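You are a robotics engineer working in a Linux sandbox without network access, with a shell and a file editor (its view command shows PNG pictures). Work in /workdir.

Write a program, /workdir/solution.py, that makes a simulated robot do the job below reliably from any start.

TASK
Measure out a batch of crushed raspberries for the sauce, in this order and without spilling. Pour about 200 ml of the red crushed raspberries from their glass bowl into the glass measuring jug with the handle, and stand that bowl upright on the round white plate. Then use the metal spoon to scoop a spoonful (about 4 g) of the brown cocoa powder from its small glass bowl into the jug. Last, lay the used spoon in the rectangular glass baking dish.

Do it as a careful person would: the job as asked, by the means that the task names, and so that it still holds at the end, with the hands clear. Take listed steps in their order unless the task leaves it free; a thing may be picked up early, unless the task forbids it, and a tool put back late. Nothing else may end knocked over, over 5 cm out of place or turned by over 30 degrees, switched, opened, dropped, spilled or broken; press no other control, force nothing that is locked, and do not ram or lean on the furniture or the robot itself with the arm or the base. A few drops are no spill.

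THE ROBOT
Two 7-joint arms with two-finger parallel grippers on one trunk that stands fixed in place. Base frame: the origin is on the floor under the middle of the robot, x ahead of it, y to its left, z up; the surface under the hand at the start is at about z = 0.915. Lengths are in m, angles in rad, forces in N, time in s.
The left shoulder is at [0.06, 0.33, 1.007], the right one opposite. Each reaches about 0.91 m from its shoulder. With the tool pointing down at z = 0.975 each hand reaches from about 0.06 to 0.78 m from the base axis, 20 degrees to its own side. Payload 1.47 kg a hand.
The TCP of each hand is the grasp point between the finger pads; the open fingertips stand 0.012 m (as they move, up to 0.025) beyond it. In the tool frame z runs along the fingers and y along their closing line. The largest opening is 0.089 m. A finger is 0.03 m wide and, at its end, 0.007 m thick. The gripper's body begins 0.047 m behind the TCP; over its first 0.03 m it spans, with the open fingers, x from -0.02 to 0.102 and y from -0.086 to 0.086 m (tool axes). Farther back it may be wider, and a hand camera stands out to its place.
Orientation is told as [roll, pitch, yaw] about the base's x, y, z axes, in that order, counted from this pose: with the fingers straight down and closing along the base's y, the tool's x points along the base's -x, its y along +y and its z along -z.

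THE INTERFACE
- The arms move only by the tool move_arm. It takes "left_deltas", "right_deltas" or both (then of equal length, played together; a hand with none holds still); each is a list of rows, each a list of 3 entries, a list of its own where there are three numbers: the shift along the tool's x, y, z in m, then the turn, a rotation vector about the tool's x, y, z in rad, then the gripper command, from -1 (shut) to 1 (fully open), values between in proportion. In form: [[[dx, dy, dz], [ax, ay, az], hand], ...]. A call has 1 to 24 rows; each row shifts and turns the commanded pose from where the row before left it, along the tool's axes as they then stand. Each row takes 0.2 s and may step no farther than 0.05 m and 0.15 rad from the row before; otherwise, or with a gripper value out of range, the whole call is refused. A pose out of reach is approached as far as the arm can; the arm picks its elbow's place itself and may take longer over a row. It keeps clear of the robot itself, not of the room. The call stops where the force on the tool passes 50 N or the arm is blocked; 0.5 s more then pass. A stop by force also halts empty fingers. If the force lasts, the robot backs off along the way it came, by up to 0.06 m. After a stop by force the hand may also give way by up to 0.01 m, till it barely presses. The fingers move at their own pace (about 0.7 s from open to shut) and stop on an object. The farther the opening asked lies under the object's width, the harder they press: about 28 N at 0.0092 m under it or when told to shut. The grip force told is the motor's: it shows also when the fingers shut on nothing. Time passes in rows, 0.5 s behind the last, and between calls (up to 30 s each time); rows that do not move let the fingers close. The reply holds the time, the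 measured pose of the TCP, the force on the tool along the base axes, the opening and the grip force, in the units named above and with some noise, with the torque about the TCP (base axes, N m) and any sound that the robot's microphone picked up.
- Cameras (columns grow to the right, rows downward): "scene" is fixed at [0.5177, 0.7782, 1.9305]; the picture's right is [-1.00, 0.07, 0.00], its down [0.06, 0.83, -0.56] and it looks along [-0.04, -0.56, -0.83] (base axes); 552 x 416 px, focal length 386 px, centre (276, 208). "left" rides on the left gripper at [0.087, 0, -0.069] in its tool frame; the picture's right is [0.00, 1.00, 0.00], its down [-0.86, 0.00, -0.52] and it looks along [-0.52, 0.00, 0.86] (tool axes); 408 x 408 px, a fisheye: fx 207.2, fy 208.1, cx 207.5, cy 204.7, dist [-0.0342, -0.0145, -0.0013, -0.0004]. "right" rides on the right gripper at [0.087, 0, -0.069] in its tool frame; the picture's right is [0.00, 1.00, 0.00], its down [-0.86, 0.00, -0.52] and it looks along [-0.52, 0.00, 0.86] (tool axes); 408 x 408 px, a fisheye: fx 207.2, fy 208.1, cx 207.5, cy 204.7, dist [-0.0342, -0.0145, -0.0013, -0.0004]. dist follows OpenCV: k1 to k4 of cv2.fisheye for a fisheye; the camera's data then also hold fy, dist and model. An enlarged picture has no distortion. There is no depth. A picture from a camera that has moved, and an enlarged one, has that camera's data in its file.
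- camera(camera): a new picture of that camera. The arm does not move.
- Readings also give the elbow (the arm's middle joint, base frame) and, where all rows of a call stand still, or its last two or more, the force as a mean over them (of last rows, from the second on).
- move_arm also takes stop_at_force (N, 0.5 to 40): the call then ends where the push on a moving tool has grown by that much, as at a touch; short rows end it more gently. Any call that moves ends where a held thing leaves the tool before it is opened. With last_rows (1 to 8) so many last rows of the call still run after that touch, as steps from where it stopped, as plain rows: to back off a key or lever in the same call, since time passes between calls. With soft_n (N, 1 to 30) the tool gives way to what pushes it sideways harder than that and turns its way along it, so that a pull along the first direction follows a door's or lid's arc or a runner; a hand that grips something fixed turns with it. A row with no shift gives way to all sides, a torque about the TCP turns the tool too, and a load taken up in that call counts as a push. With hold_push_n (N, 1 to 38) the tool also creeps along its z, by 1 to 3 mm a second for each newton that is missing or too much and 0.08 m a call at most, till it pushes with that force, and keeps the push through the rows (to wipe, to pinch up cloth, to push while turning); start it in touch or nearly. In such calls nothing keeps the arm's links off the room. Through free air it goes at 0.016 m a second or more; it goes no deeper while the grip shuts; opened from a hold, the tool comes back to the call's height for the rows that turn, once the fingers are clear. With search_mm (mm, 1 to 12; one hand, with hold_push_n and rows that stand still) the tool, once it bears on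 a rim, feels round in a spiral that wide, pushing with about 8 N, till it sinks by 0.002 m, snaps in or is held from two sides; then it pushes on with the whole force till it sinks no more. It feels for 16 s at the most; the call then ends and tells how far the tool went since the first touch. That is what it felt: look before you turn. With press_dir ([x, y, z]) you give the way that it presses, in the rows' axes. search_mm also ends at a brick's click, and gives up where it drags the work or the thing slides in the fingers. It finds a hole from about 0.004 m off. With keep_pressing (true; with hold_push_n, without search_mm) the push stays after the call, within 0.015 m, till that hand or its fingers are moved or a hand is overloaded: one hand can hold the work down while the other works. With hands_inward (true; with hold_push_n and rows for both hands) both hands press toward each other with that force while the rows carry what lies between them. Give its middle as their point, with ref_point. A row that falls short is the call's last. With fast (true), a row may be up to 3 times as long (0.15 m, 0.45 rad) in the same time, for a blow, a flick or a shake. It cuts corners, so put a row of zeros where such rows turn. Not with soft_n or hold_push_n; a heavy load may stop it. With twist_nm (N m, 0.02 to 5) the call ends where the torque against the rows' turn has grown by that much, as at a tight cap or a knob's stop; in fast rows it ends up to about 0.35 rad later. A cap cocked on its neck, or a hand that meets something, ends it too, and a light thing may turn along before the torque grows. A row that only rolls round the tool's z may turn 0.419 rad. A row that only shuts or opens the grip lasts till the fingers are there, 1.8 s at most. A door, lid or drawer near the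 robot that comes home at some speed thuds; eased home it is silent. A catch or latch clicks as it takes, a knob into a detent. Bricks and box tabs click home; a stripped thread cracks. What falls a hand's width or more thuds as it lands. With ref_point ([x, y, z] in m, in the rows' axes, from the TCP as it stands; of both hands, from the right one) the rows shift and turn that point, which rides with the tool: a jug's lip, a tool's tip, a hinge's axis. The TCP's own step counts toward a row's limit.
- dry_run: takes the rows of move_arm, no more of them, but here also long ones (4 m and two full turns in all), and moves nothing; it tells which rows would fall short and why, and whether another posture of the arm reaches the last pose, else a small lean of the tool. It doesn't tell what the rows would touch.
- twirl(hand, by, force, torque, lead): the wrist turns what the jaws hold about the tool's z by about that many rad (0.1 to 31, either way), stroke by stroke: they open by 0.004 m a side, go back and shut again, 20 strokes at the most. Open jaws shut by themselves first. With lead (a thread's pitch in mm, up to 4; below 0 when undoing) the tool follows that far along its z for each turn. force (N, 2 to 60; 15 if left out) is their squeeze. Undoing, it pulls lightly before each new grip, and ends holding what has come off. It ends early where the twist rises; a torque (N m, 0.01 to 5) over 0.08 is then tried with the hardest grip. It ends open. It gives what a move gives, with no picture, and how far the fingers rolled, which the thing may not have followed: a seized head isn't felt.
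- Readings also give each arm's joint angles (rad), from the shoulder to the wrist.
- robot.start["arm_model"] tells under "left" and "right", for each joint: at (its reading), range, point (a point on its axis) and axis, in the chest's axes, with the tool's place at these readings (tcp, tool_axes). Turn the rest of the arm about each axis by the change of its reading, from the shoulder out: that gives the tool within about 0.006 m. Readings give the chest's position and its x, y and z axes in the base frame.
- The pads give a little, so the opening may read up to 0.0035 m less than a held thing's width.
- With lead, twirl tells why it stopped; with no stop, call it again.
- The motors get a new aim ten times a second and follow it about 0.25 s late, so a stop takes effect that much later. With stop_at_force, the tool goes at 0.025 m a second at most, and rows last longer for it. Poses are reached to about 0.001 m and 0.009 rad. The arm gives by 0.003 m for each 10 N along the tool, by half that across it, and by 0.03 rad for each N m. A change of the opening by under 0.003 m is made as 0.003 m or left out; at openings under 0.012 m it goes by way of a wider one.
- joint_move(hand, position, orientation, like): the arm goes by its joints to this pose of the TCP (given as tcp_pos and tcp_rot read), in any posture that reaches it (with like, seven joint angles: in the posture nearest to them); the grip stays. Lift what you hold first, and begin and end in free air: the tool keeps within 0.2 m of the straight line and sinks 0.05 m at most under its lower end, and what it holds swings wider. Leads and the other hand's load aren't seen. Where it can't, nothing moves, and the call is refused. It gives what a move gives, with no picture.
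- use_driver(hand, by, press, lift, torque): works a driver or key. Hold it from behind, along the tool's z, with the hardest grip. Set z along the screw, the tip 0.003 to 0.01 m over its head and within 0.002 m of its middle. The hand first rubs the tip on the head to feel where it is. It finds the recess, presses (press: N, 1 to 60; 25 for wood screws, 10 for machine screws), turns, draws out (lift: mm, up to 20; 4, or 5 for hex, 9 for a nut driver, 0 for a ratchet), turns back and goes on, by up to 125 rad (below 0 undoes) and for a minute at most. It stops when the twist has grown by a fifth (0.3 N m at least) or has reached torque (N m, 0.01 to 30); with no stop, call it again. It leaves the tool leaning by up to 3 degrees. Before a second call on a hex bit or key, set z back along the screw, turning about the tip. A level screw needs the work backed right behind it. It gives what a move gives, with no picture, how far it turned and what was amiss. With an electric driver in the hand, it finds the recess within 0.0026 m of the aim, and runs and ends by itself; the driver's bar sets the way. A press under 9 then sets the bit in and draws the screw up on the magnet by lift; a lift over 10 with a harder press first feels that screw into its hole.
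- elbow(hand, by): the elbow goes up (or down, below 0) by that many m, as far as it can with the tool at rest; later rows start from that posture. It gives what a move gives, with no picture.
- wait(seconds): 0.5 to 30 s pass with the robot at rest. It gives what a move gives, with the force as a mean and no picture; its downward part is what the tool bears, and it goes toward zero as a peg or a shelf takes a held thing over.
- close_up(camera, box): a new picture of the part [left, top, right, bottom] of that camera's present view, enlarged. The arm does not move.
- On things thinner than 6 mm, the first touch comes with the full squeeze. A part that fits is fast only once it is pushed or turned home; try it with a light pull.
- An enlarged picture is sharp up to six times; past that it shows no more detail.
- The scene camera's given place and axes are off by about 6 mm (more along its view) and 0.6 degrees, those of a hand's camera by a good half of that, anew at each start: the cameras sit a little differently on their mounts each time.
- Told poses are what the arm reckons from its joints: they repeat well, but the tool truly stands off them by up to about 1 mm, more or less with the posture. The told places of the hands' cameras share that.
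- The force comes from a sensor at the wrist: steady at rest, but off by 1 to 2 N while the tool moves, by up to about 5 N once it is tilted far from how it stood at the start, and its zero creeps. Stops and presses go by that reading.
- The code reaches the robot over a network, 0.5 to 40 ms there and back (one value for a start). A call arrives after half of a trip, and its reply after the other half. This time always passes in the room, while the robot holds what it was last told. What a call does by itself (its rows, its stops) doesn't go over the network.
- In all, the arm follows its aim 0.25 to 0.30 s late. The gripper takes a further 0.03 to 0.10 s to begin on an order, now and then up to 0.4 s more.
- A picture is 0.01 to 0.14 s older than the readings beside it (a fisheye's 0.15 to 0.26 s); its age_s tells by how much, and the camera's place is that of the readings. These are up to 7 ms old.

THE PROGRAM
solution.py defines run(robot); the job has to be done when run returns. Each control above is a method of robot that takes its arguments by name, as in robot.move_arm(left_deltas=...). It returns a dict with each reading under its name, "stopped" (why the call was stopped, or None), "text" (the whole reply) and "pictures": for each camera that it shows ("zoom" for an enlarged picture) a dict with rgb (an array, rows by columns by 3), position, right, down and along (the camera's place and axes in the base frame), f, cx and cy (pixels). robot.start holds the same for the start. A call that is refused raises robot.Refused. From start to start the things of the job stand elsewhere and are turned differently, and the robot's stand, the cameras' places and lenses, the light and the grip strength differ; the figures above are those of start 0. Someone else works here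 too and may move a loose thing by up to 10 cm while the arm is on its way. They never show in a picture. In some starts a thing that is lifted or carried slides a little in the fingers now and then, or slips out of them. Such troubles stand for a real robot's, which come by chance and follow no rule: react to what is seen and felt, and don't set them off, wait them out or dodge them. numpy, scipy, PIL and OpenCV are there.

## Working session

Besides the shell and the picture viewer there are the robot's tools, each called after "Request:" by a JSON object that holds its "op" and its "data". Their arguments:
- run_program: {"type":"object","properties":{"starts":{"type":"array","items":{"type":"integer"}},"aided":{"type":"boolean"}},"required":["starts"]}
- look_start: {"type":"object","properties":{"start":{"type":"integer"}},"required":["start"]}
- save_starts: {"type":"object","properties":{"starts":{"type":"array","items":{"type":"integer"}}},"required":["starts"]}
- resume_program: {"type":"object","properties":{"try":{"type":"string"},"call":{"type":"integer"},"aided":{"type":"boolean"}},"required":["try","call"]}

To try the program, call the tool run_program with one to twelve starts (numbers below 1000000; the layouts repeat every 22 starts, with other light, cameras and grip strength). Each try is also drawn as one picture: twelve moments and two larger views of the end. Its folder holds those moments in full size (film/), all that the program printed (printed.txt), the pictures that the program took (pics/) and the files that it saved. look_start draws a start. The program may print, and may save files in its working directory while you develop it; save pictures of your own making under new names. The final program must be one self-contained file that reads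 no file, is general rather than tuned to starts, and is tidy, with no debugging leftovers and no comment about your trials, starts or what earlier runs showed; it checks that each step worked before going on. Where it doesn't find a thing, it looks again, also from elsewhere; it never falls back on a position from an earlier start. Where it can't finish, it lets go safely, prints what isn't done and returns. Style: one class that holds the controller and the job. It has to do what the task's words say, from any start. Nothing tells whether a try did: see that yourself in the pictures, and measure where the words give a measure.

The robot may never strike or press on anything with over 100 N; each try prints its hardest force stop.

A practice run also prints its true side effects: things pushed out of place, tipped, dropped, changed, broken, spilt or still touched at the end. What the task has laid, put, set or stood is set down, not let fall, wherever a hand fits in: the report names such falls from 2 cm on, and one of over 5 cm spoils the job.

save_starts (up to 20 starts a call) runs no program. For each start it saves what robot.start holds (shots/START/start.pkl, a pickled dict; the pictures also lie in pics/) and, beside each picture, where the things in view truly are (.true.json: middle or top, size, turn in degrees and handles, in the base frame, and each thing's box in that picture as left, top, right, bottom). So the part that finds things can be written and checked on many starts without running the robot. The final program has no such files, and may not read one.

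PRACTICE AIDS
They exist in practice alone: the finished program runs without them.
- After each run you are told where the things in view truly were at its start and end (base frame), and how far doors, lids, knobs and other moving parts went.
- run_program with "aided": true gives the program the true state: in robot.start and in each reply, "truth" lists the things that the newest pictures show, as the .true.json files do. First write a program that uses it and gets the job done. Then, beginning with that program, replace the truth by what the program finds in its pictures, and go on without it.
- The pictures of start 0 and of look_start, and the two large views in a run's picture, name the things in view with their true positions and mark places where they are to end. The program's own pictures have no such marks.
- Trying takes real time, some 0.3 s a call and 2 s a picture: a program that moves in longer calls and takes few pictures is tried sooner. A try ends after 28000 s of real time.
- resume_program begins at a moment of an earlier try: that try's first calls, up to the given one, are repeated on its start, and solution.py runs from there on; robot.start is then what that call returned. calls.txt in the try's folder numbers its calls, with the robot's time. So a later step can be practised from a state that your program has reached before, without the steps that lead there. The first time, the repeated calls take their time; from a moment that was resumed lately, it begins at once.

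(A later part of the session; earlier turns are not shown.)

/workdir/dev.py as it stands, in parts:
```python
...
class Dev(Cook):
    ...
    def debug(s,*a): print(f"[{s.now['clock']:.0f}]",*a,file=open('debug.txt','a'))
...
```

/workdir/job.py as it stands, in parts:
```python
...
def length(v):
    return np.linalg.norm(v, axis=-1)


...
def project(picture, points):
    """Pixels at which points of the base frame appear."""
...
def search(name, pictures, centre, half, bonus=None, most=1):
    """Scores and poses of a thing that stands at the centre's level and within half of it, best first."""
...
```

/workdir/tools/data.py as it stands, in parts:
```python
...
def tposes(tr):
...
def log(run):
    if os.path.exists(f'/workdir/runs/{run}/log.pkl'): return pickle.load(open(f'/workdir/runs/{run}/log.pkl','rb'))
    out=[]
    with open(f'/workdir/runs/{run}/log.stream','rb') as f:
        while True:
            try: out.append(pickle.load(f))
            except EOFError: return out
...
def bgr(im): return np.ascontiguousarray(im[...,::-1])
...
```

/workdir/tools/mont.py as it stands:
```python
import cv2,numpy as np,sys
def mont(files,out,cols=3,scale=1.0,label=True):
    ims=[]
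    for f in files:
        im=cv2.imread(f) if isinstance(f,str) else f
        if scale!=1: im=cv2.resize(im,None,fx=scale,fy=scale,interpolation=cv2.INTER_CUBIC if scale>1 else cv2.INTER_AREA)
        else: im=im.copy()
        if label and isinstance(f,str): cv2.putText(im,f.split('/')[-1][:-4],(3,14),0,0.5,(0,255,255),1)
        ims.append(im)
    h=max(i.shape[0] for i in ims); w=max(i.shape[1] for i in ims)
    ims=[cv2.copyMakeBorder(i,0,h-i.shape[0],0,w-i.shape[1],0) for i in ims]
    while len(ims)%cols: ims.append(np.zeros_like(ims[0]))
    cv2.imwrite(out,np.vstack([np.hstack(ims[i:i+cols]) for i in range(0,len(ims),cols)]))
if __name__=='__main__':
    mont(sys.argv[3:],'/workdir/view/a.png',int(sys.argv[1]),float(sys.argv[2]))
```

View /workdir/runs/034_start312/film.png

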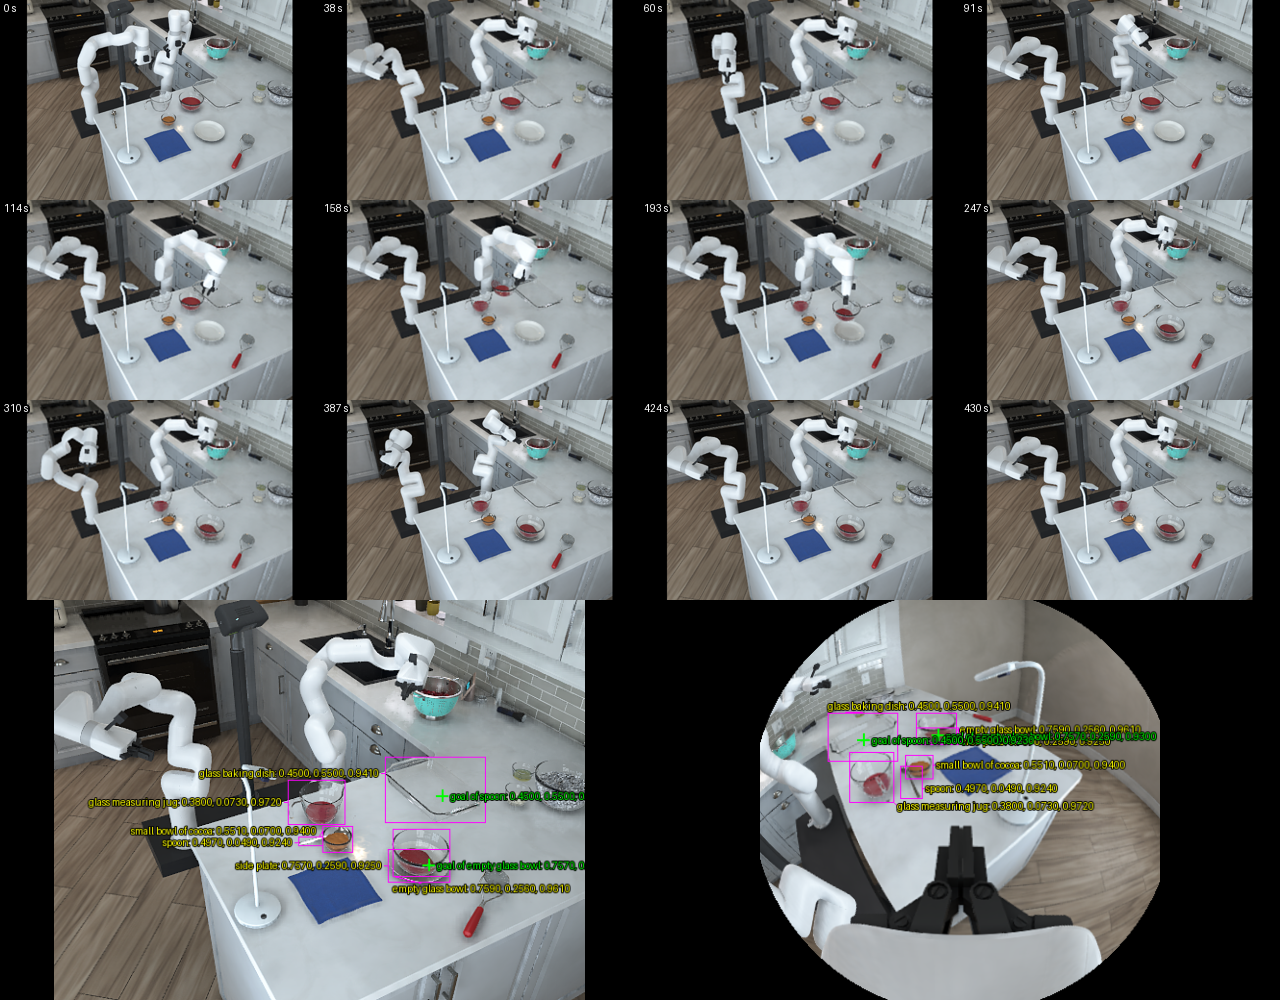

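```bash
cd /workdir; cat runs/034_start312/printed.txt | cut -c1-600; cat tools/show.py; cat tools/data.py; cat runs/034_start318/debug.txt | sed -n '/STEP add_cocoa/,/spoonful/p' | cut -c1-200
```

```text
Stopped: the spoon is out of reach. Not done: adding the cocoa, laying the spoon in the dish.
import sys,pickle,cv2,numpy as np
sys.path.insert(0,'/workdir/tools'); from mont import mont
run,cols,scale=sys.argv[1],int(sys.argv[2]),float(sys.argv[3]); tags=sys.argv[4:]
from data import log; L=log(run)
ims=[]
for i,e in enumerate(L):
    if not tags or any(e['tag']==t or (t.endswith('*') and e['tag'].startswith(t[:-1])) or t==str(i) for t in tags):
        im=np.ascontiguousarray(e['pic']['rgb'][...,::-1]); cv2.putText(im,f"{i} {e['tag']} {e['cam']}",(3,16),0,0.6,(0,255,255),2); ims.append(im)
print(len(L),len(ims),[i.shape for i in ims][:6])
mont(ims,'/workdir/view/a.png',cols,scale)
import sys,pickle,json,glob
sys.path.insert(0,'/workdir'); sys.path.insert(0,'/workdir/tools')
from dev import *
from mont import mont
NAMES=dict(bowl='empty glass bowl',jug='glass measuring jug',cocoa='small bowl of cocoa',plate='side plate',dish='glass baking dish',spoon='spoon')
def tposes(tr):
    o={}
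    for k,n in NAMES.items():
        t=tr.get(n)
        if t is None or 'foot_top_z' not in t: continue
        c=np.array(t['centre']); a=np.radians(t['yaw'])
        if k!='spoon': c[2]=t['foot_top_z'][0]
        if k=='jug': c=c+heading(a)*0.027
        o[k]=pose(c,turn(UP,a))
    return o
def log(run):
    if os.path.exists(f'/workdir/runs/{run}/log.pkl'): return pickle.load(open(f'/workdir/runs/{run}/log.pkl','rb'))
    out=[]
    with open(f'/workdir/runs/{run}/log.stream','rb') as f:
        while True:
            try: out.append(pickle.load(f))
            except EOFError: return out
def shot(n):
    f=Fake(n); tr={t['name']:t for t in f.start['truth'] if 'foot_top_z' in t}
    return f.start,tposes(tr)
def ortho(pic,T,z,hx,hy,res):
    x,y=np.meshgrid(np.arange(-hx,hx,res),-np.arange(-hy,hy,res))
    u=project(pic,moved(T,np.stack([x,y,z+0*x],-1).reshape(-1,3))).reshape(x.shape+(2,)).astype(np.float32)
    return cv2.remap(pic['rgb'],u[...,0],u[...,1],cv2.INTER_LINEAR)
def bgr(im): return np.ascontiguousarray(im[...,::-1])
def draw(pic,outl,im=None,s=3,col=(0,255,0)):
    if im is None: im=cv2.resize(bgr(pic['rgb']),None,fx=s,fy=s,interpolation=cv2.INTER_CUBIC)
    for a in np.clip(project(pic,outl).mean(1),-99,2000): cv2.circle(im,tuple(int(v) for v in (a*s-0.5)*16),16,col,-1,cv2.LINE_AA,4)
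    return im
def toolof(st,h): return Cook.tool(type('x',(),dict(now=st))(),h)
def mount(p,T,spread=[.002,.002,.003]+[.004]*3):
    C=camera_pose(p)
    shape=lambda c: placed(C@np.linalg.inv(nudge(c))@np.linalg.inv(C)@T,FINGER_EDGES)
    return fit([p],shape,spread,blur=0)
def corrected(p,c):
    C=camera_pose(p)@nudge(c); return dict(p,position=C[:3,3],right=C[:3,0],down=C[:3,1],along=C[:3,2])
[158] STEP add_cocoa wall 1401
[158] takers [(0.7, 'right', [0.64, 0.0, -0.77], 3)] 0.4s
[158] pick spoon right tool z [-0.64  0.   -0.77] x [-0.77  0.    0.64] yaw -159.0
[163]   confirm spoon True spoon:[-2, -1, 0]y2
[164]   confirm spoon True spoon:[7, 1, 0]y1
[168]    STOP move_arm stopped in row 6 (right hand): the force on the tool changed by as much as was asked; the commanded pose now lies on the row's lin
[170]    STOP move_arm stopped in row 4 (right hand): the held thing left the tool; the commanded pose is now the measured one
[170] TROUBLE RuntimeError('the spoon slipped out of the fingers')
[170] RECOVER RuntimeError('the spoon slipped out of the fingers')
[220]   examine spoon 0.025 1.02 spoon:[-3, -11, 0]y3 shift 8.0
[220] takers [(0.7, 'right', [0.64, 0.0, -0.77], 3)] 0.3s
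[220] pick spoon right tool z [-0.64  0.   -0.77] x [-0.77  0.    0.64] yaw -159.0
[228]   confirm spoon True spoon:[-1, -2, 0]y1
[230]   confirm spoon True spoon:[7, 1, 0]y0
[234]    STOP move_arm stopped in row 6 (right hand): the force on the tool changed by as much as was asked; the commanded pose now lies on the row's lin
[238]   picked spoon 0.0096 27.7 err=[8.5 1.1 1. ] tilt est 0.0 true 4
[238] takers [(0.7, 'right', [0.64, 0.0, -0.77], 3)] 0.4s
[238]   spots 40 [[0.236, -0.722, 0.915, 0.074], [0.269, -0.71, 0.915, 0.06], [0.206, -0.698, 0.915, 0.059], [0.233, -0.758, 0.915, 0.057]]
[238] bring None
[238]   in hand spoon err=[7.5 1.1 1. ] tilt est 0.0 true 4 turned [-0. -0.  0.] w 0.0096
[241]   in hand spoon err=[ 8.4 -1.3  1. ] tilt est 0.0 true 4 turned [-0. -0.  0.] w 0.0096
[241]   way 30
[241] put spoon [ 0.2064 -0.6983  0.924 ] 180.0
[245]    STOP move_arm stopped in row 8 (right hand): the force on the tool changed by as much as was asked; the commanded pose now lies on the row's lin
[248]   confirm spoon True spoon:[3, 4, 0]y-2
[251]   put done spoon:[3, 4, 0]y-2
[251] takers [(0.7, 'right', [0.64, 0.0, -0.77], 3)] 0.3s
[251] pick spoon right tool z [ 0.64  0.   -0.77] x [0.77 0.   0.64] yaw 178.0
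[266]   travel right True [-0.77  0.05  0.83 -0.01 -0.07  0.05  0.07]
[266]   confirm spoon True spoon:[-1, 0, 0]y0
[267]   confirm spoon True spoon:[-1, -1, 0]y-1
[271]    STOP move_arm stopped in row 5 (right hand): the force on the tool changed by as much as was asked; the commanded pose now lies on the row's lin
[275]   picked spoon 0.0088 27.6 err=[-1.3 -0.7 -0. ] tilt est 0.0 true 0
[275] bring cocoa
[275]   in hand spoon err=[-1.6 -0.3  0.3] tilt est 0.5 true 0 turned [-0.   0.5 -0.6] w 0.0088
[284]   confirm cocoa True cocoa:[0, 1, 0]
[284]   in hand spoon err=[ 0.2 -1.  -1.3] tilt est 41.1 true 41 turned [-0.  -0.9  0.4] w 0.0088
[284]   way 16
[294]   in hand spoon err=[-0.7 -2.7  0.2] tilt est 1.4 true 1 turned [ 0.  -1.4 -0.3] w 0.0088
[294]   spoonful 4.85 depth 0.0 cocoa 0.0
```

```bash
cd /workdir; grep -l "left the tool\|slipped" runs/*/debug.txt runs/*/printed.txt 2>/dev/null; for f in $(grep -l "left the tool" runs/*/debug.txt); do echo == $f; grep -B5 -A3 "left the tool" $f | cut -c1-170; done; tail -n +1 runs/034_start312/calls.txt | awk 'NR>1' | grep -n "" | sed -n '1,3p'; grep -n "27[01]\.\|268\." runs/034_start312/calls.txt | cut -c1-200
```

```text
runs/031_start226/debug.txt
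runs/034_start312/debug.txt
runs/034_start318/debug.txt
runs/009_start20/printed.txt
runs/010_start20/printed.txt
runs/014_start0/printed.txt
runs/018_start110/printed.txt
== runs/031_start226/debug.txt
[42] takers [(0.8, 'right', [0.64, 0.0, -0.77], 3)] 0.3s
[42] pick spoon right tool z [-0.64  0.   -0.77] x [-0.77  0.    0.64] yaw 176.0
[60]   examine spoon 0.12 0.54 spoon:[-2, -2, 0]y1 shift 5.0
[61]   examine spoon 0.12 0.54 spoon:[-1, -2, 0]y1 shift 1.0
[66]    STOP move_arm stopped in row 7 (right hand): the force on the tool changed by as much as was asked; the commanded pose now lies on the row's lin
[69]    STOP move_arm stopped in row 4 (right hand): the held thing left the tool; the commanded pose is now the measured one
[69] TROUBLE RuntimeError('the spoon slipped out of the fingers')
[69] RECOVER RuntimeError('the spoon slipped out of the fingers')
[123]   examine spoon 0.025 1.23 spoon:[0, -3, 0]y-0 shift 1.0
== runs/034_start312/debug.txt
[260]   confirm spoon True spoon:[-2, 2, 0]y-0
[264]    STOP move_arm stopped in row 5 (left hand): the force on the tool changed by as much as was asked; the commanded pose now lies on the row's line
[268]   picked spoon 0.0086 28.3 err=[1.9 1.8 0. ] tilt est 0.0 true 5
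[268] bring cocoa
[268]   in hand spoon err=[0.  3.1 0.3] tilt est 0.2 true 5 turned [ 0.   0.2 -0.2] w 0.0086
[270]    STOP move_arm stopped in row 6 (left hand): the held thing left the tool; the commanded pose is now the measured one
[270]   travel left False [-0.84 -0.24  0.77  0.05 -0.44  0.46  0.48]
[270] TROUBLE RuntimeError('the spoon slipped out of the fingers')
[270] RECOVER RuntimeError('the spoon slipped out of the fingers')
== runs/034_start318/debug.txt
[158] takers [(0.7, 'right', [0.64, 0.0, -0.77], 3)] 0.4s
[158] pick spoon right tool z [-0.64  0.   -0.77] x [-0.77  0.    0.64] yaw -159.0
[163]   confirm spoon True spoon:[-2, -1, 0]y2
[164]   confirm spoon True spoon:[7, 1, 0]y1
[168]    STOP move_arm stopped in row 6 (right hand): the force on the tool changed by as much as was asked; the commanded pose now lies on the row's lin
[170]    STOP move_arm stopped in row 4 (right hand): the held thing left the tool; the commanded pose is now the measured one
[170] TROUBLE RuntimeError('the spoon slipped out of the fingers')
[170] RECOVER RuntimeError('the spoon slipped out of the fingers')
[220]   examine spoon 0.025 1.02 spoon:[-3, -11, 0]y3 shift 8.0
1:2 6.6 s move_arm
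2:3 7.8 s elbow
3:4 8.7 s move_arm
226:226 270.1 s move_arm
227:227 271.1 s wait
```

```bash
cd /workdir; cat > tools/t50.py <<'E'
from data import *
L=log('034_start312')
ims=[]
for i,e in enumerate(L):
    if 300<e['state']['clock']<390 and e['kind']!='zoom':
        p=e['pic']; S=tposes(e['truth'])['spoon']; u=project(p,S[:3,3]); k=int(p['f']*0.2/length(S[:3,3]-p['position']))
        x,y=u.astype(int); im=bgr(p['rgb'])[max(0,y-k):y+k,max(0,x-k):x+k]
        if im.size: im=cv2.resize(im,(380,380),interpolation=cv2.INTER_CUBIC); cv2.putText(im,f"{i} {e['cam']}",(3,16),0,0.6,(0,255,255),2); ims.append(im)
print(L[-1]['truth']['spoon'])
mont(ims,'/workdir/view/a.png',4,1)
E
cd tools; python t50.py
```

```text
{'name': 'spoon', 'centre': [0.497, 0.049, 0.924], 'size': [0.189, 0.039, 0.018], 'yaw': 81.0, 'tilt': 17, 'foot_top_z': [0.909, 0.939], 'handles': [[0.493, 0.023, 0.924]]}
```

View /workdir/view/a.png

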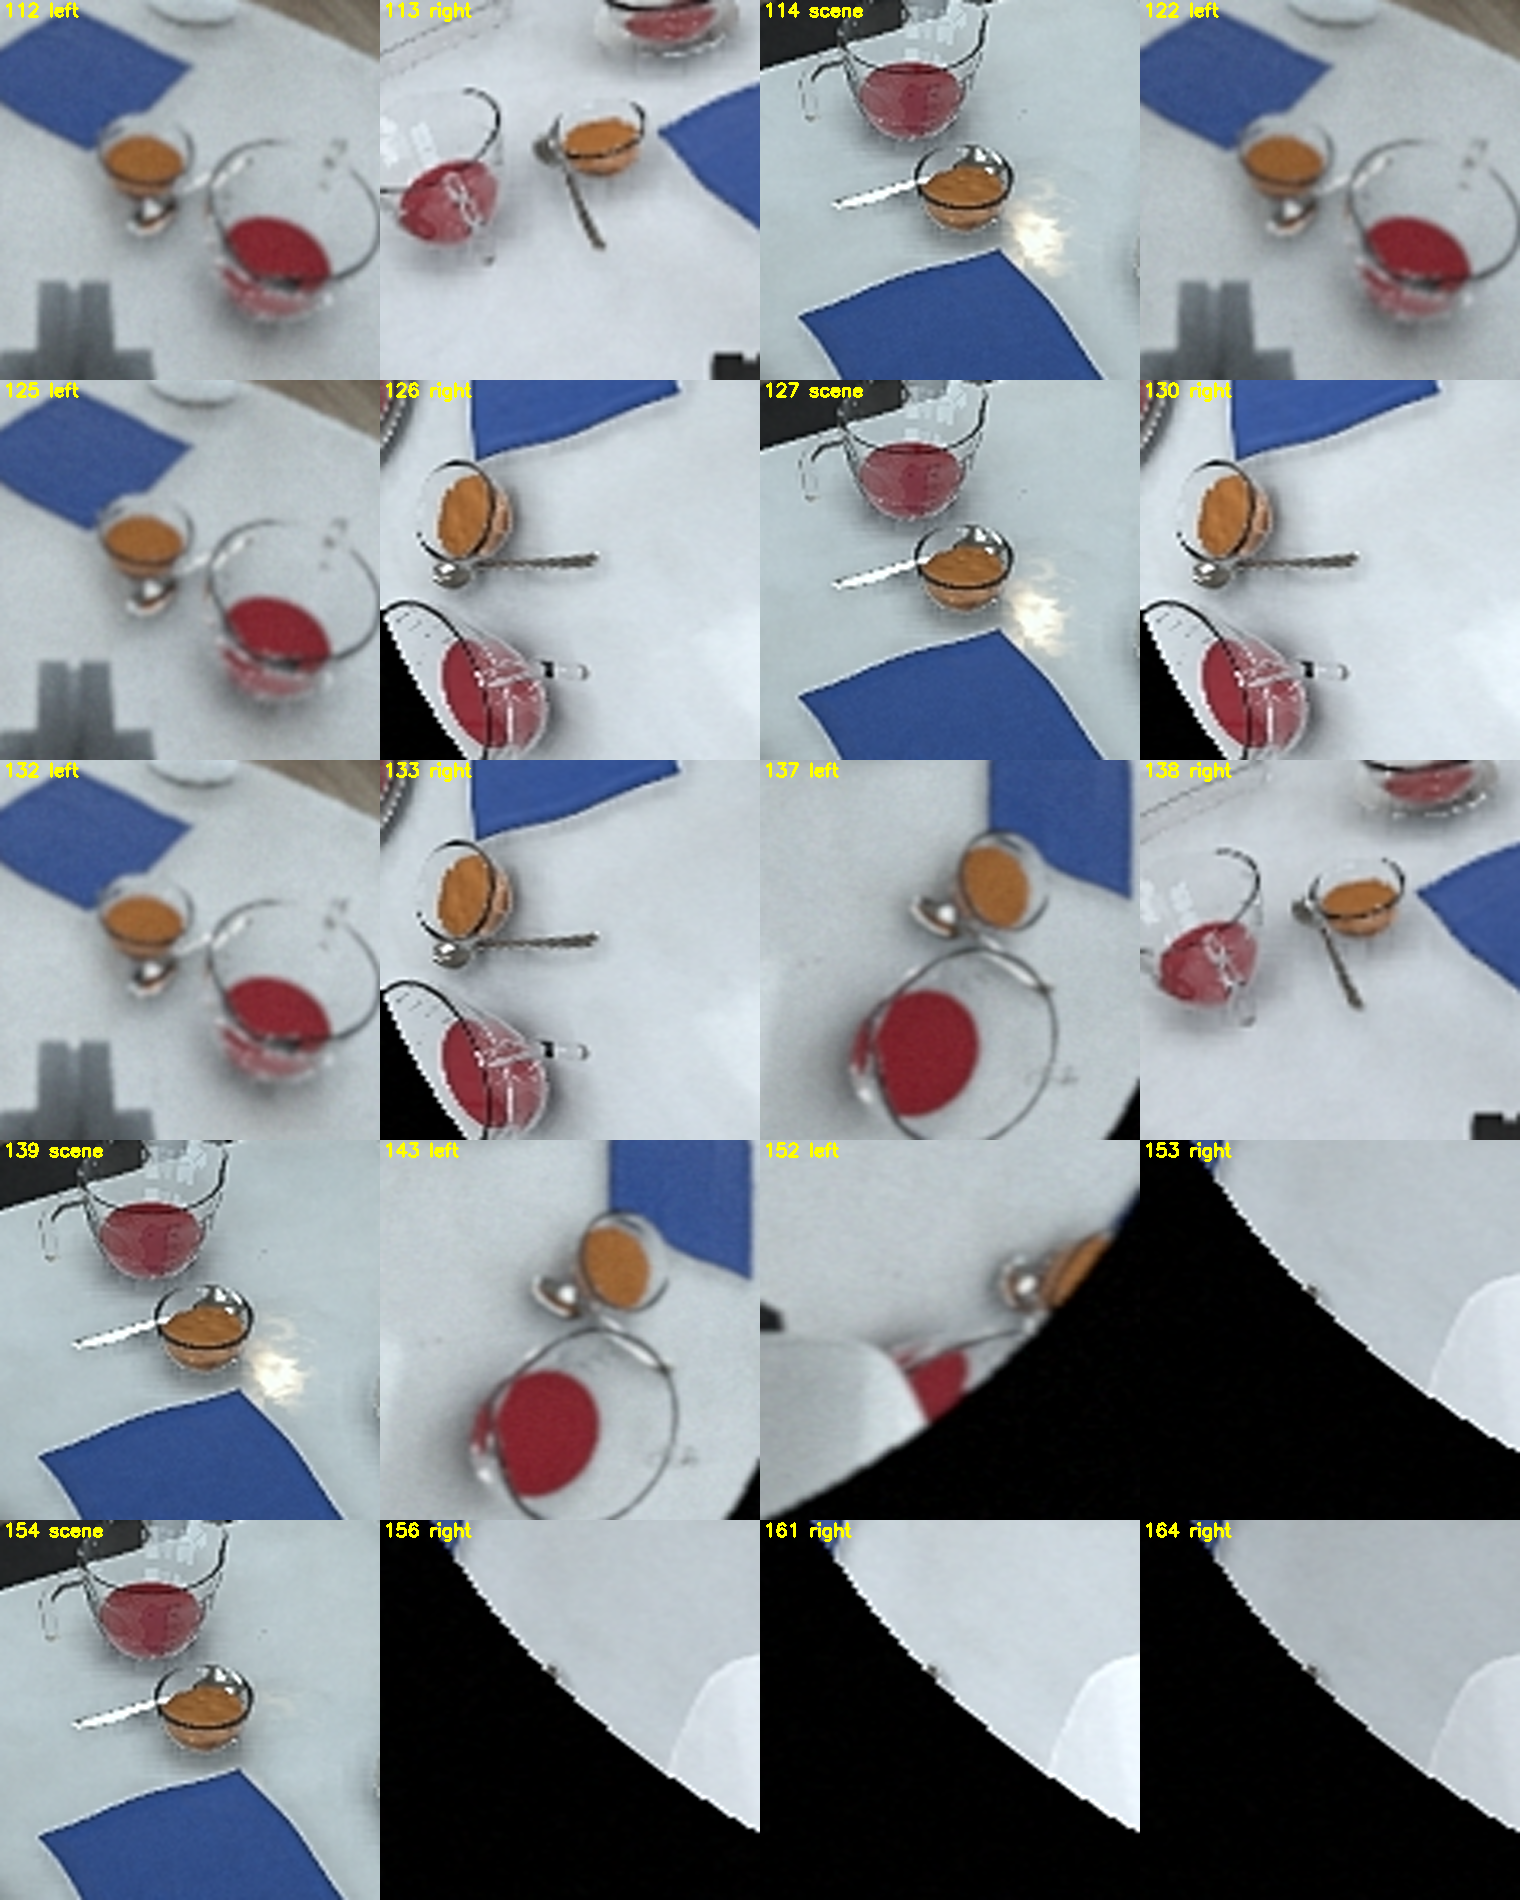

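```bash
cd /workdir; for f in runs/009_start20 runs/010_start20 runs/014_start0 runs/018_start110; do echo == $f; grep -B4 -A3 "left the tool\|slipped" $f/printed.txt | cut -c1-250 | head -20; done; cat tools/sim.py | head -80; cat tools/t37.py
```

```text
== runs/009_start20
[[ 0.2188  0.4683 -0.0006  1.5271 -0.533   1.3016  1.9573]
 [ 0.2331  0.4354  0.      1.3022 -0.5108  1.5324  1.8401]] [0.0296 0.06  ]
shut t=59.0 right p=[ 0.643  -0.3143  0.946 ] err=[ 0.2 -0.3 -0.2] F=[-0.9, -0.1, 1.4] mF=[-0.86, -0.27, 1.3] T=[0.12, -0.13, 0.07] w=0.0 gf=21.9 q=[0.248, 0.471, -0.035, 1.527, -0.524, 1.299, 1.951]
{'name': 'spoon', 'centre': [0.644, -0.384, 0.924], 'size': [0.189, 0.039, 0.018], 'yaw': -90.0, 'tilt': 1, 'foot_top_z': [0.915, 0.933], 'handles': [[0.644, -0.357, 0.923]]}
   STOP move_arm stopped in row 2 (right hand): the held thing left the tool; the commanded pose is now the measured one
lift t=59.7 right p=[ 0.6431 -0.3143  0.9604] err=[0. 0. 0.] F=[-1.0, -0.2, 1.3] mF=[-0.86, -0.27, 1.3] T=[0.11, -0.12, 0.06] w=0.0 gf=22.8 q=[0.25, 0.457, -0.037, 1.506, -0.518, 1.325, 1.936]
{'name': 'spoon', 'centre': [0.644, -0.384, 0.924], 'size': [0.189, 0.039, 0.018], 'yaw': -90.0, 'tilt': 0, 'foot_top_z': [0.915, 0.933], 'handles': [[0.644, -0.357, 0.923]]}
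show t=65.3 right p=[ 0.3994 -0.0999  1.1998] err=[0. 0. 0.] F=[0.4, -0.4, -0.7] mF=[-0.86, -0.27, 1.3] T=[0.07, 0.01, 0.03] w=0.0 gf=23.0 q=[0.738, -0.496, 0.037, 2.007, -0.36, 1.258, 0.82]
== runs/010_start20
   STOP move_arm stopped in row 6 (right hand): the force on the tool changed by as much as was asked; the commanded pose now lies on the row's lin
touch t=17.1 right p=[ 0.6431 -0.3347  0.9435] err=[0. 0. 0.] F=[-1.0, -0.3, 1.4] mF=[-0.03, -0.04, -0.02] T=[0.08, -0.08, 0.03] w=0.0244 gf=0.4 q=[0.154, 0.421, -0.042, 1.578, -0.358, 1.199, 1.806]
shut t=19.0 right p=[ 0.6431 -0.3346  0.9435] err=[ 0.   0.1 -0.5] F=[-0.6, -0.3, 0.9] mF=[-0.54, -0.25, 0.91] T=[0.07, -0.07, 0.01] w=0.0112 gf=28.0 q=[0.154, 0.422, -0.042, 1.574, -0.356, 1.203, 1.813]
{'name': 'spoon', 'centre': [0.644, -0.384, 0.924], 'size': [0.189, 0.039, 0.018], 'yaw': -89.0, 'tilt': 0, 'foot_top_z': [0.915, 0.933], 'handles': [[0.644, -0.357, 0.923]]}
   STOP move_arm stopped in row 5 (right hand): the held thing left the tool; the commanded pose is now the measured one
lift t=20.4 right p=[ 0.6434 -0.3345  0.9907] err=[0. 0. 0.] F=[-0.3, -0.1, 0.4] mF=[-0.54, -0.25, 0.91] T=[0.04, -0.04, 0.02] w=0.0 gf=22.7 q=[0.159, 0.396, -0.044, 1.484, -0.342, 1.312, 1.775]
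{'name': 'spoon', 'centre': [0.645, -0.382, 0.924], 'size': [0.189, 0.039, 0.018], 'yaw': -90.0, 'tilt': 0, 'foot_top_z': [0.915, 0.933], 'handles': [[0.644, -0.355, 0.923]]}
show t=25.7 right p=[ 0.419  -0.1002  1.1995] err=[0. 0. 0.] F=[0.2, -0.4, -0.3] mF=[-0.54, -0.25, 0.91] T=[0.06, 0.02, 0.02] w=0.0 gf=22.5 q=[0.651, -0.339, 0.03, 1.812, -0.213, 1.398, 0.689]
== runs/014_start0
None
full0      c=[ 0.63  -0.1    0.998] yaw=96.0 tilt=33 pitch~34 ext=0.120 cocoa [0.618, 0.028, 0.94]
None
dump0      c=[ 0.48  -0.295  1.056] yaw=-87.0 tilt=121 pitch~60 ext=0.173 cocoa [0.618, 0.03, 0.94]
   STOP move_arm stopped in row 5 (right hand): the held thing left the tool; the commanded pose is now the measured one
None
None
full1      c=[ 0.509 -0.473  0.907] yaw=76.0 tilt=19 pitch~-15 ext=0.077 cocoa [0.618, 0.03, 0.94]
== runs/018_start110
0
   STOP move_arm stopped in row 15 (left hand): the held thing left the tool; the commanded pose is now the measured one
None
None
bowl [-0.31, -0.33, -0.34] [-0.31, -0.29, -0.29] 0.030000000000000027
"""Kinematic stand-in: runs the job with perfect vision and my own arm model."""
from data import *
import time
class Sim(Dev):
    verbose=False
    def debug(s,*a):
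        if s.verbose: print(*a)
    def setq(s,h,q):
        T=s.forward(h,q)[0][0]; s.now[h+'_joint angles']=q; s.now[h+'_tcp_pos']=T[:3,3]; s.now[h+'_tcp_rot']=Rotation.from_matrix(T[:3,:3]@TOOL_DOWN.T).as_euler('xyz')
    def call(s,c,**a):
        s.calls+=1; s.now['stopped']=None
        if c=='elbow': h=a['hand']; s.setq(h,s.solve(h,s.tool(h)[None],s.joints(h)[None],30,rise=4)[0][0])
        return s.now
    def follow(s,h,way,speed=0.15,spin=0.6,**o):
        rows=s.rows(h,way,speed,spin); s.calls+=1+len(rows)//24; s.now['clock']+=0.2*len(rows)+0.5
        q=s.joints(h)[None]; stop=None
        if o.get('stop_at_force')==3: rows=rows[:max(1,int(len(rows)*(0.375 if s.held else 0.43)))]; stop='touch'
        for _,g in rows:
            q,miss=s.solve(h,g[None],q,4)
            if miss[0]>0.012: stop='the arm fell short'; s.debug('SHORT',h); s.shorts+=1; break
            s.aim[h]=g
        s.setq(h,q[0]); s.twist=max(s.twist,abs(q[0,2]))
        s.now[h+'_gripper_width']=max(s.opening[h],0.008)
        return stop
    def look(s,n): return True
    def look_round(s): pass
    def look_in_hand(s): pass
    def contents(s,n,c): return [348.] if n=='bowl' else []
    def spoonful(s): s.flip+=1; return 4.0*(s.flip%3>0)
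    def bring(s,t,*a):
        r=super().bring(t,*a)
        if t=='jug' and s.held=='spoon': s.picks.append(f'tip{r//24}')
        return r
    def true3(s,k): return ''
    def seek(s,n): pass
    def pick_up(s,name,hand,grip,*a): s.picks.append(f"{name[0]}{hand[0].upper()}"); super().pick_up(name,hand,grip,*a)
def sim(n,verbose=False):
    f=fake(n); f.__class__=Sim; d=f; d.verbose=verbose; d.calls=0; d.shorts=0; d.flip=False; d.picks=[]; d.twist=0; d.why=''
    d.views=[dict(d.cameras[c],doubt=0.005) for c in CAMERAS]
    for h in HANDS: d.setq(h,PARK)
    return d
if __name__=='__main__':
    v='-v' in sys.argv
    for n in [int(a) for a in sys.argv[1:] if a!='-v']:
        d=sim(n,v); t=time.process_time(); res=[]
        for step in (d.pour,d.stand_bowl,d.add_cocoa,d.lay_spoon):
            r=d.persist(step)
            if r: res.append((step.__name__,r)); break
        print(n,' '.join(d.picks),res,d.why,f"calls {d.calls} clock {d.now['clock']:.0f} shorts {d.shorts} twist {d.twist:.1f} cpu {time.process_time()-t:.0f}",flush=True)
from data import *
import glob,collections
rng=np.random.default_rng(1)
def state(e,lay=0):
    d=fake(lay); d.now.update(e['state']); o=e['own']
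    d.things=o['things']; d.held=o['held']; d.hand=o['hand']; d.grip=o['grip']; d.aim=o['aim']; d.opening=o['opening']; d.mount[e['cam']]=e['mount']; d.doubt['scene']=0.004
    return d
def confirm(p,name,guess):
    outline=OUTLINES[name]
    standing=lambda c: guess@nudge([*c[:2],0,0,0,c[2]])
    c,sc=fit([p],lambda c:placed(standing(c),outline),[0.005,0.005,0.06*(len(SEARCH[name][1])>1)],blur=0.001)
    px,n=crossing(p,placed(standing(c),outline))
    vis=sample(np.float32(~hidden(p)&(p['rgb'].max(2)>8)),px[None])[0].mean()
    return sc[0]/max(vis,0.5),vis,standing(c)
if __name__=='__main__':
  R=collections.defaultdict(list)
  for run in sorted(glob.glob('/workdir/runs/031*')):
    L=log(run.split('/')[-1]); cnt=collections.Counter()
    for e in L:
        if e['tag'].startswith('ex_') and e['cam']!='scene':
            name=e['tag'][3:]; T=tposes(e['truth']).get(name)
            if T is None or length(e['pic']['position']-T[:3,3])>0.36 or cnt[name]>7: continue
            cnt[name]+=1
            d=state(e); p=d.corrected(e['cam'],e['pic'])
            g=T@nudge([*rng.uniform(-0.008,0.008,2),0,0,0,rng.uniform(-0.06,0.06)]); s,vis,N=confirm(p,name,g)
            err=(np.linalg.inv(T)@N)[:2,3]*1000
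            bad=[]
            for k in range(3):
                g=T@pose(heading(rng.uniform(0,6.3))*rng.uniform(0.03,0.1)); s2,_,N2=confirm(p,name,g)
                bad.append(s2)
            R[name].append((s,vis,abs(err[0]),abs(err[1]),max(bad)))
  for k,v in R.items():
    v=np.array(v); print(k,len(v))
    for i,n in enumerate(('score','vis','ex','ey','bad')): print('  ',n,np.quantile(v[:,i],[0,0.05,0.25,0.5,0.9,1]).round(2))
    print('   worst',v[np.argsort(-np.hypot(v[:,2],v[:,3]))[:4]].round(2).tolist())
```

```bash
cd /workdir; python - <<'E'
import glob,re,collections
R=collections.defaultdict(list)
for f in sorted(glob.glob('runs/03*/debug.txt')):
    L=open(f).read().split('\n')
    for i,l in enumerate(L):
        m=re.search(r'pick spoon (\w+) tool z (\[.*?\])',l)
        if m:
            row=None;res='?'
            for k in L[i+1:i+14]:
                if 'pick spoon' in k: res='moved'; break
                r=re.search(r'stopped in row (\d+).*force on the tool',k)
                if r: row=r.group(1)
                if 'left the tool' in k: res='SLIP'; break
                if 'TROUBLE' in k: res='T'; break
                if 'picked spoon' in k: res=k.split()[3]+'/'+k.split()[-1]; break
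            R[m.group(2)].append(f"{f.split('/')[1][-3:]}:r{row}:{res}")
for k,v in R.items(): print(k,len(v),' '.join(v),'\n')
E
sed -n '50,75p' runs/031_start226/calls.txt; cat runs/031_start226/debug.txt | sed -n '/examine spoon 0.025/,$p' | cut -c1-160 | head -40
```

```text
[ 0.64  0.   -0.77] 43 220:rNone:T 220:rNone:T 220:rNone:T 220:rNone:T 221:r4:T 222:r5:0.0087/7 223:r5:0.0087/1 223:rNone:T 223:r6:0.0085/17 225:r5:0.0087/4 226:r5:0.0084/4 228:rNone:moved 228:r5:0.0092/16 228:r4:0.0085/18 234:r6:0.0087/1 234:r4:0.0087/8 235:r5:0.0092/1 235:r6:0.0084/5 239:r5:0.0088/2 239:r5:0.0088/3 244:r5:0.0088/1 247:rNone:moved 247:r5:0.0088/1 250:r5:0.0089/1 254:r5:0.0088/0 256:r5:0.0087/1 260:r5:0.0086/0 262:r5:0.0089/1 266:r6:0.0085/1 272:r5:0.0088/1 278:r6:0.0088/0 308:r6:0.0088/4 310:rNone:moved 310:r6:0.0089/17 310:r5:0.0089/1 312:r5:0.0083/2 312:r5:0.0086/5 313:r6:0.0085/2 316:rNone:T 316:r5:0.0084/14 316:r5:0.0084/17 316:r6:0.0087/17 318:r5:0.0088/0 

[ 0.34  0.   -0.94] 5 220:rNone:T 220:rNone:T 223:r5:0.0085/1 308:r3:0.0084/4 313:r6:0.0085/0 

[-0.64  0.   -0.77] 19 221:r6:0.008/13 221:r6:0.0083/20 221:rNone:T 221:rNone:T 221:rNone:T 221:rNone:T 221:rNone:T 226:r7:SLIP 226:rNone:T 226:r6:0.0088/1 230:rNone:moved 230:rNone:T 230:rNone:T 230:rNone:T 230:rNone:T 230:rNone:T 230:rNone:T 318:r6:SLIP 318:r6:0.0096/4 

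[-0.34  0.   -0.94] 7 231:rNone:T 231:rNone:T 231:rNone:T 231:rNone:T 231:rNone:T 231:rNone:T 256:r6:0.0095/4 

50 58.8 s move_arm
51 59.5 s move_arm
52 59.6 s close_up
53 59.6 s camera
54 59.6 s close_up
55 61.3 s move_arm
56 61.3 s close_up
57 61.4 s camera
58 61.4 s close_up
59 62.6 s move_arm
60 64.0 s move_arm
61 65.8 s move_arm
62 67.2 s move_arm
63 68.7 s move_arm
64 69.7 s wait
65 71.1 s move_arm
66 72.7 s move_arm
67 73.7 s move_arm
68 77.4 s move_arm
69 78.4 s elbow
70 82.5 s move_arm
71 84.0 s elbow
72 85.1 s move_arm
73 87.1 s elbow
74 88.0 s move_arm
75 88.1 s camera
[42]   examine spoon 0.025 1.22 spoon:[3, -2, 0]y-0 shift 5.0
[42] bowl:[1, -5, 0] cocoa:[2, -4, 0] plate:[-2, -4, 0] jug:[2, -3, 0]y-4 lamp:[19, -15, 0]y0 dish:[2, -5, 0]y-0 spoon:[3, -2, 0]y-0
[42] STEP scoop wall 139
[42] takers [(0.8, 'right', [0.64, 0.0, -0.77], 3)] 0.3s
[42] pick spoon right tool z [-0.64  0.   -0.77] x [-0.77  0.    0.64] yaw 176.0
[60]   examine spoon 0.12 0.54 spoon:[-2, -2, 0]y1 shift 5.0
[61]   examine spoon 0.12 0.54 spoon:[-1, -2, 0]y1 shift 1.0
[66]    STOP move_arm stopped in row 7 (right hand): the force on the tool changed by as much as was asked; the commanded pose now lies on the row's lin
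[69]    STOP move_arm stopped in row 4 (right hand): the held thing left the tool; the commanded pose is now the measured one
[69] TROUBLE RuntimeError('the spoon slipped out of the fingers')
[69] RECOVER RuntimeError('the spoon slipped out of the fingers')
[123]   examine spoon 0.025 1.23 spoon:[0, -3, 0]y-0 shift 1.0
[123] takers [(0.8, 'right', [0.64, 0.0, -0.77], 3)] 0.2s
[123] pick spoon right tool z [-0.64  0.   -0.77] x [-0.77  0.    0.64] yaw 177.0
[131]   examine spoon 0.12 0.55 spoon:[-1, -1, 0]y-1 shift 2.0
[133]   examine spoon 0.12 0.54 spoon:[-3, -2, 0]y1 shift 2.0
[133] TROUBLE RuntimeError('the spoon is out of sight')
[133] RECOVER RuntimeError('the spoon is out of sight')
[187]   examine spoon 0.025 1.22 spoon:[2, -3, 0]y0 shift 2.0
[187] takers [(0.8, 'right', [0.64, 0.0, -0.77], 3)] 0.3s
[187] pick spoon right tool z [-0.64  0.   -0.77] x [-0.77  0.    0.64] yaw 177.0
[197]   examine spoon 0.12 0.56 spoon:[-3, -3, 0]y2 shift 5.0
[199]   examine spoon 0.12 0.56 spoon:[-2, -2, 0]y1 shift 1.0
[203]    STOP move_arm stopped in row 6 (right hand): the force on the tool changed by as much as was asked; the commanded pose now lies on the row's lin
[207]   picked spoon 0.0088 28.2 err=[-1.5 -0.9  1. ] tilt est 0.0 true 1
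[207] takers [(0.8, 'right', [0.64, 0.0, -0.77], 3)] 0.3s
[207]   spots 40 [[0.634, -0.424, 0.915, 0.107], [0.598, -0.43, 0.915, 0.096], [0.646, -0.391, 0.915, 0.086], [0.649, -0.457, 0.915, 0.078]]
[207] bring None
[207]   in hand spoon err=[-1.5 -0.9  1. ] tilt est 0.0 true 1 turned [-0.  0.  0.] w 0.0088
[210]   in hand spoon err=[-1.1 -1.6  0. ] tilt est 0.0 true 1 turned [-0.  0.  0.] w 0.0088
[210]   way 231
[210] put spoon [ 0.5409 -0.4326  0.924 ] -150.0
[214]    STOP move_arm stopped in row 9 (right hand): the force on the tool changed by as much as was asked; the commanded pose now lies on the row's lin
[218]   examine spoon 0.12 0.62 spoon:[4, 0, 0]y-0 shift 5.0
[222]   put done spoon:[4, 0, 0]y-0
[222] takers [(0.8, 'right', [0.64, 0.0, -0.77], 3)] 0.2s
[222] pick spoon right tool z [ 0.64  0.   -0.77] x [0.77 0.   0.64] yaw -151.0
[234]   examine spoon 0.12 1.27 spoon:[-1, -5, 0]y-5 shift 7.0
[236]   examine spoon 0.12 0.8 spoon:[-3, 1, 0]y-0 shift 6.0
[240]    STOP move_arm stopped in row 5 (right hand): the force on the tool changed by as much as was asked; the commanded pose now lies on the row's lin
```

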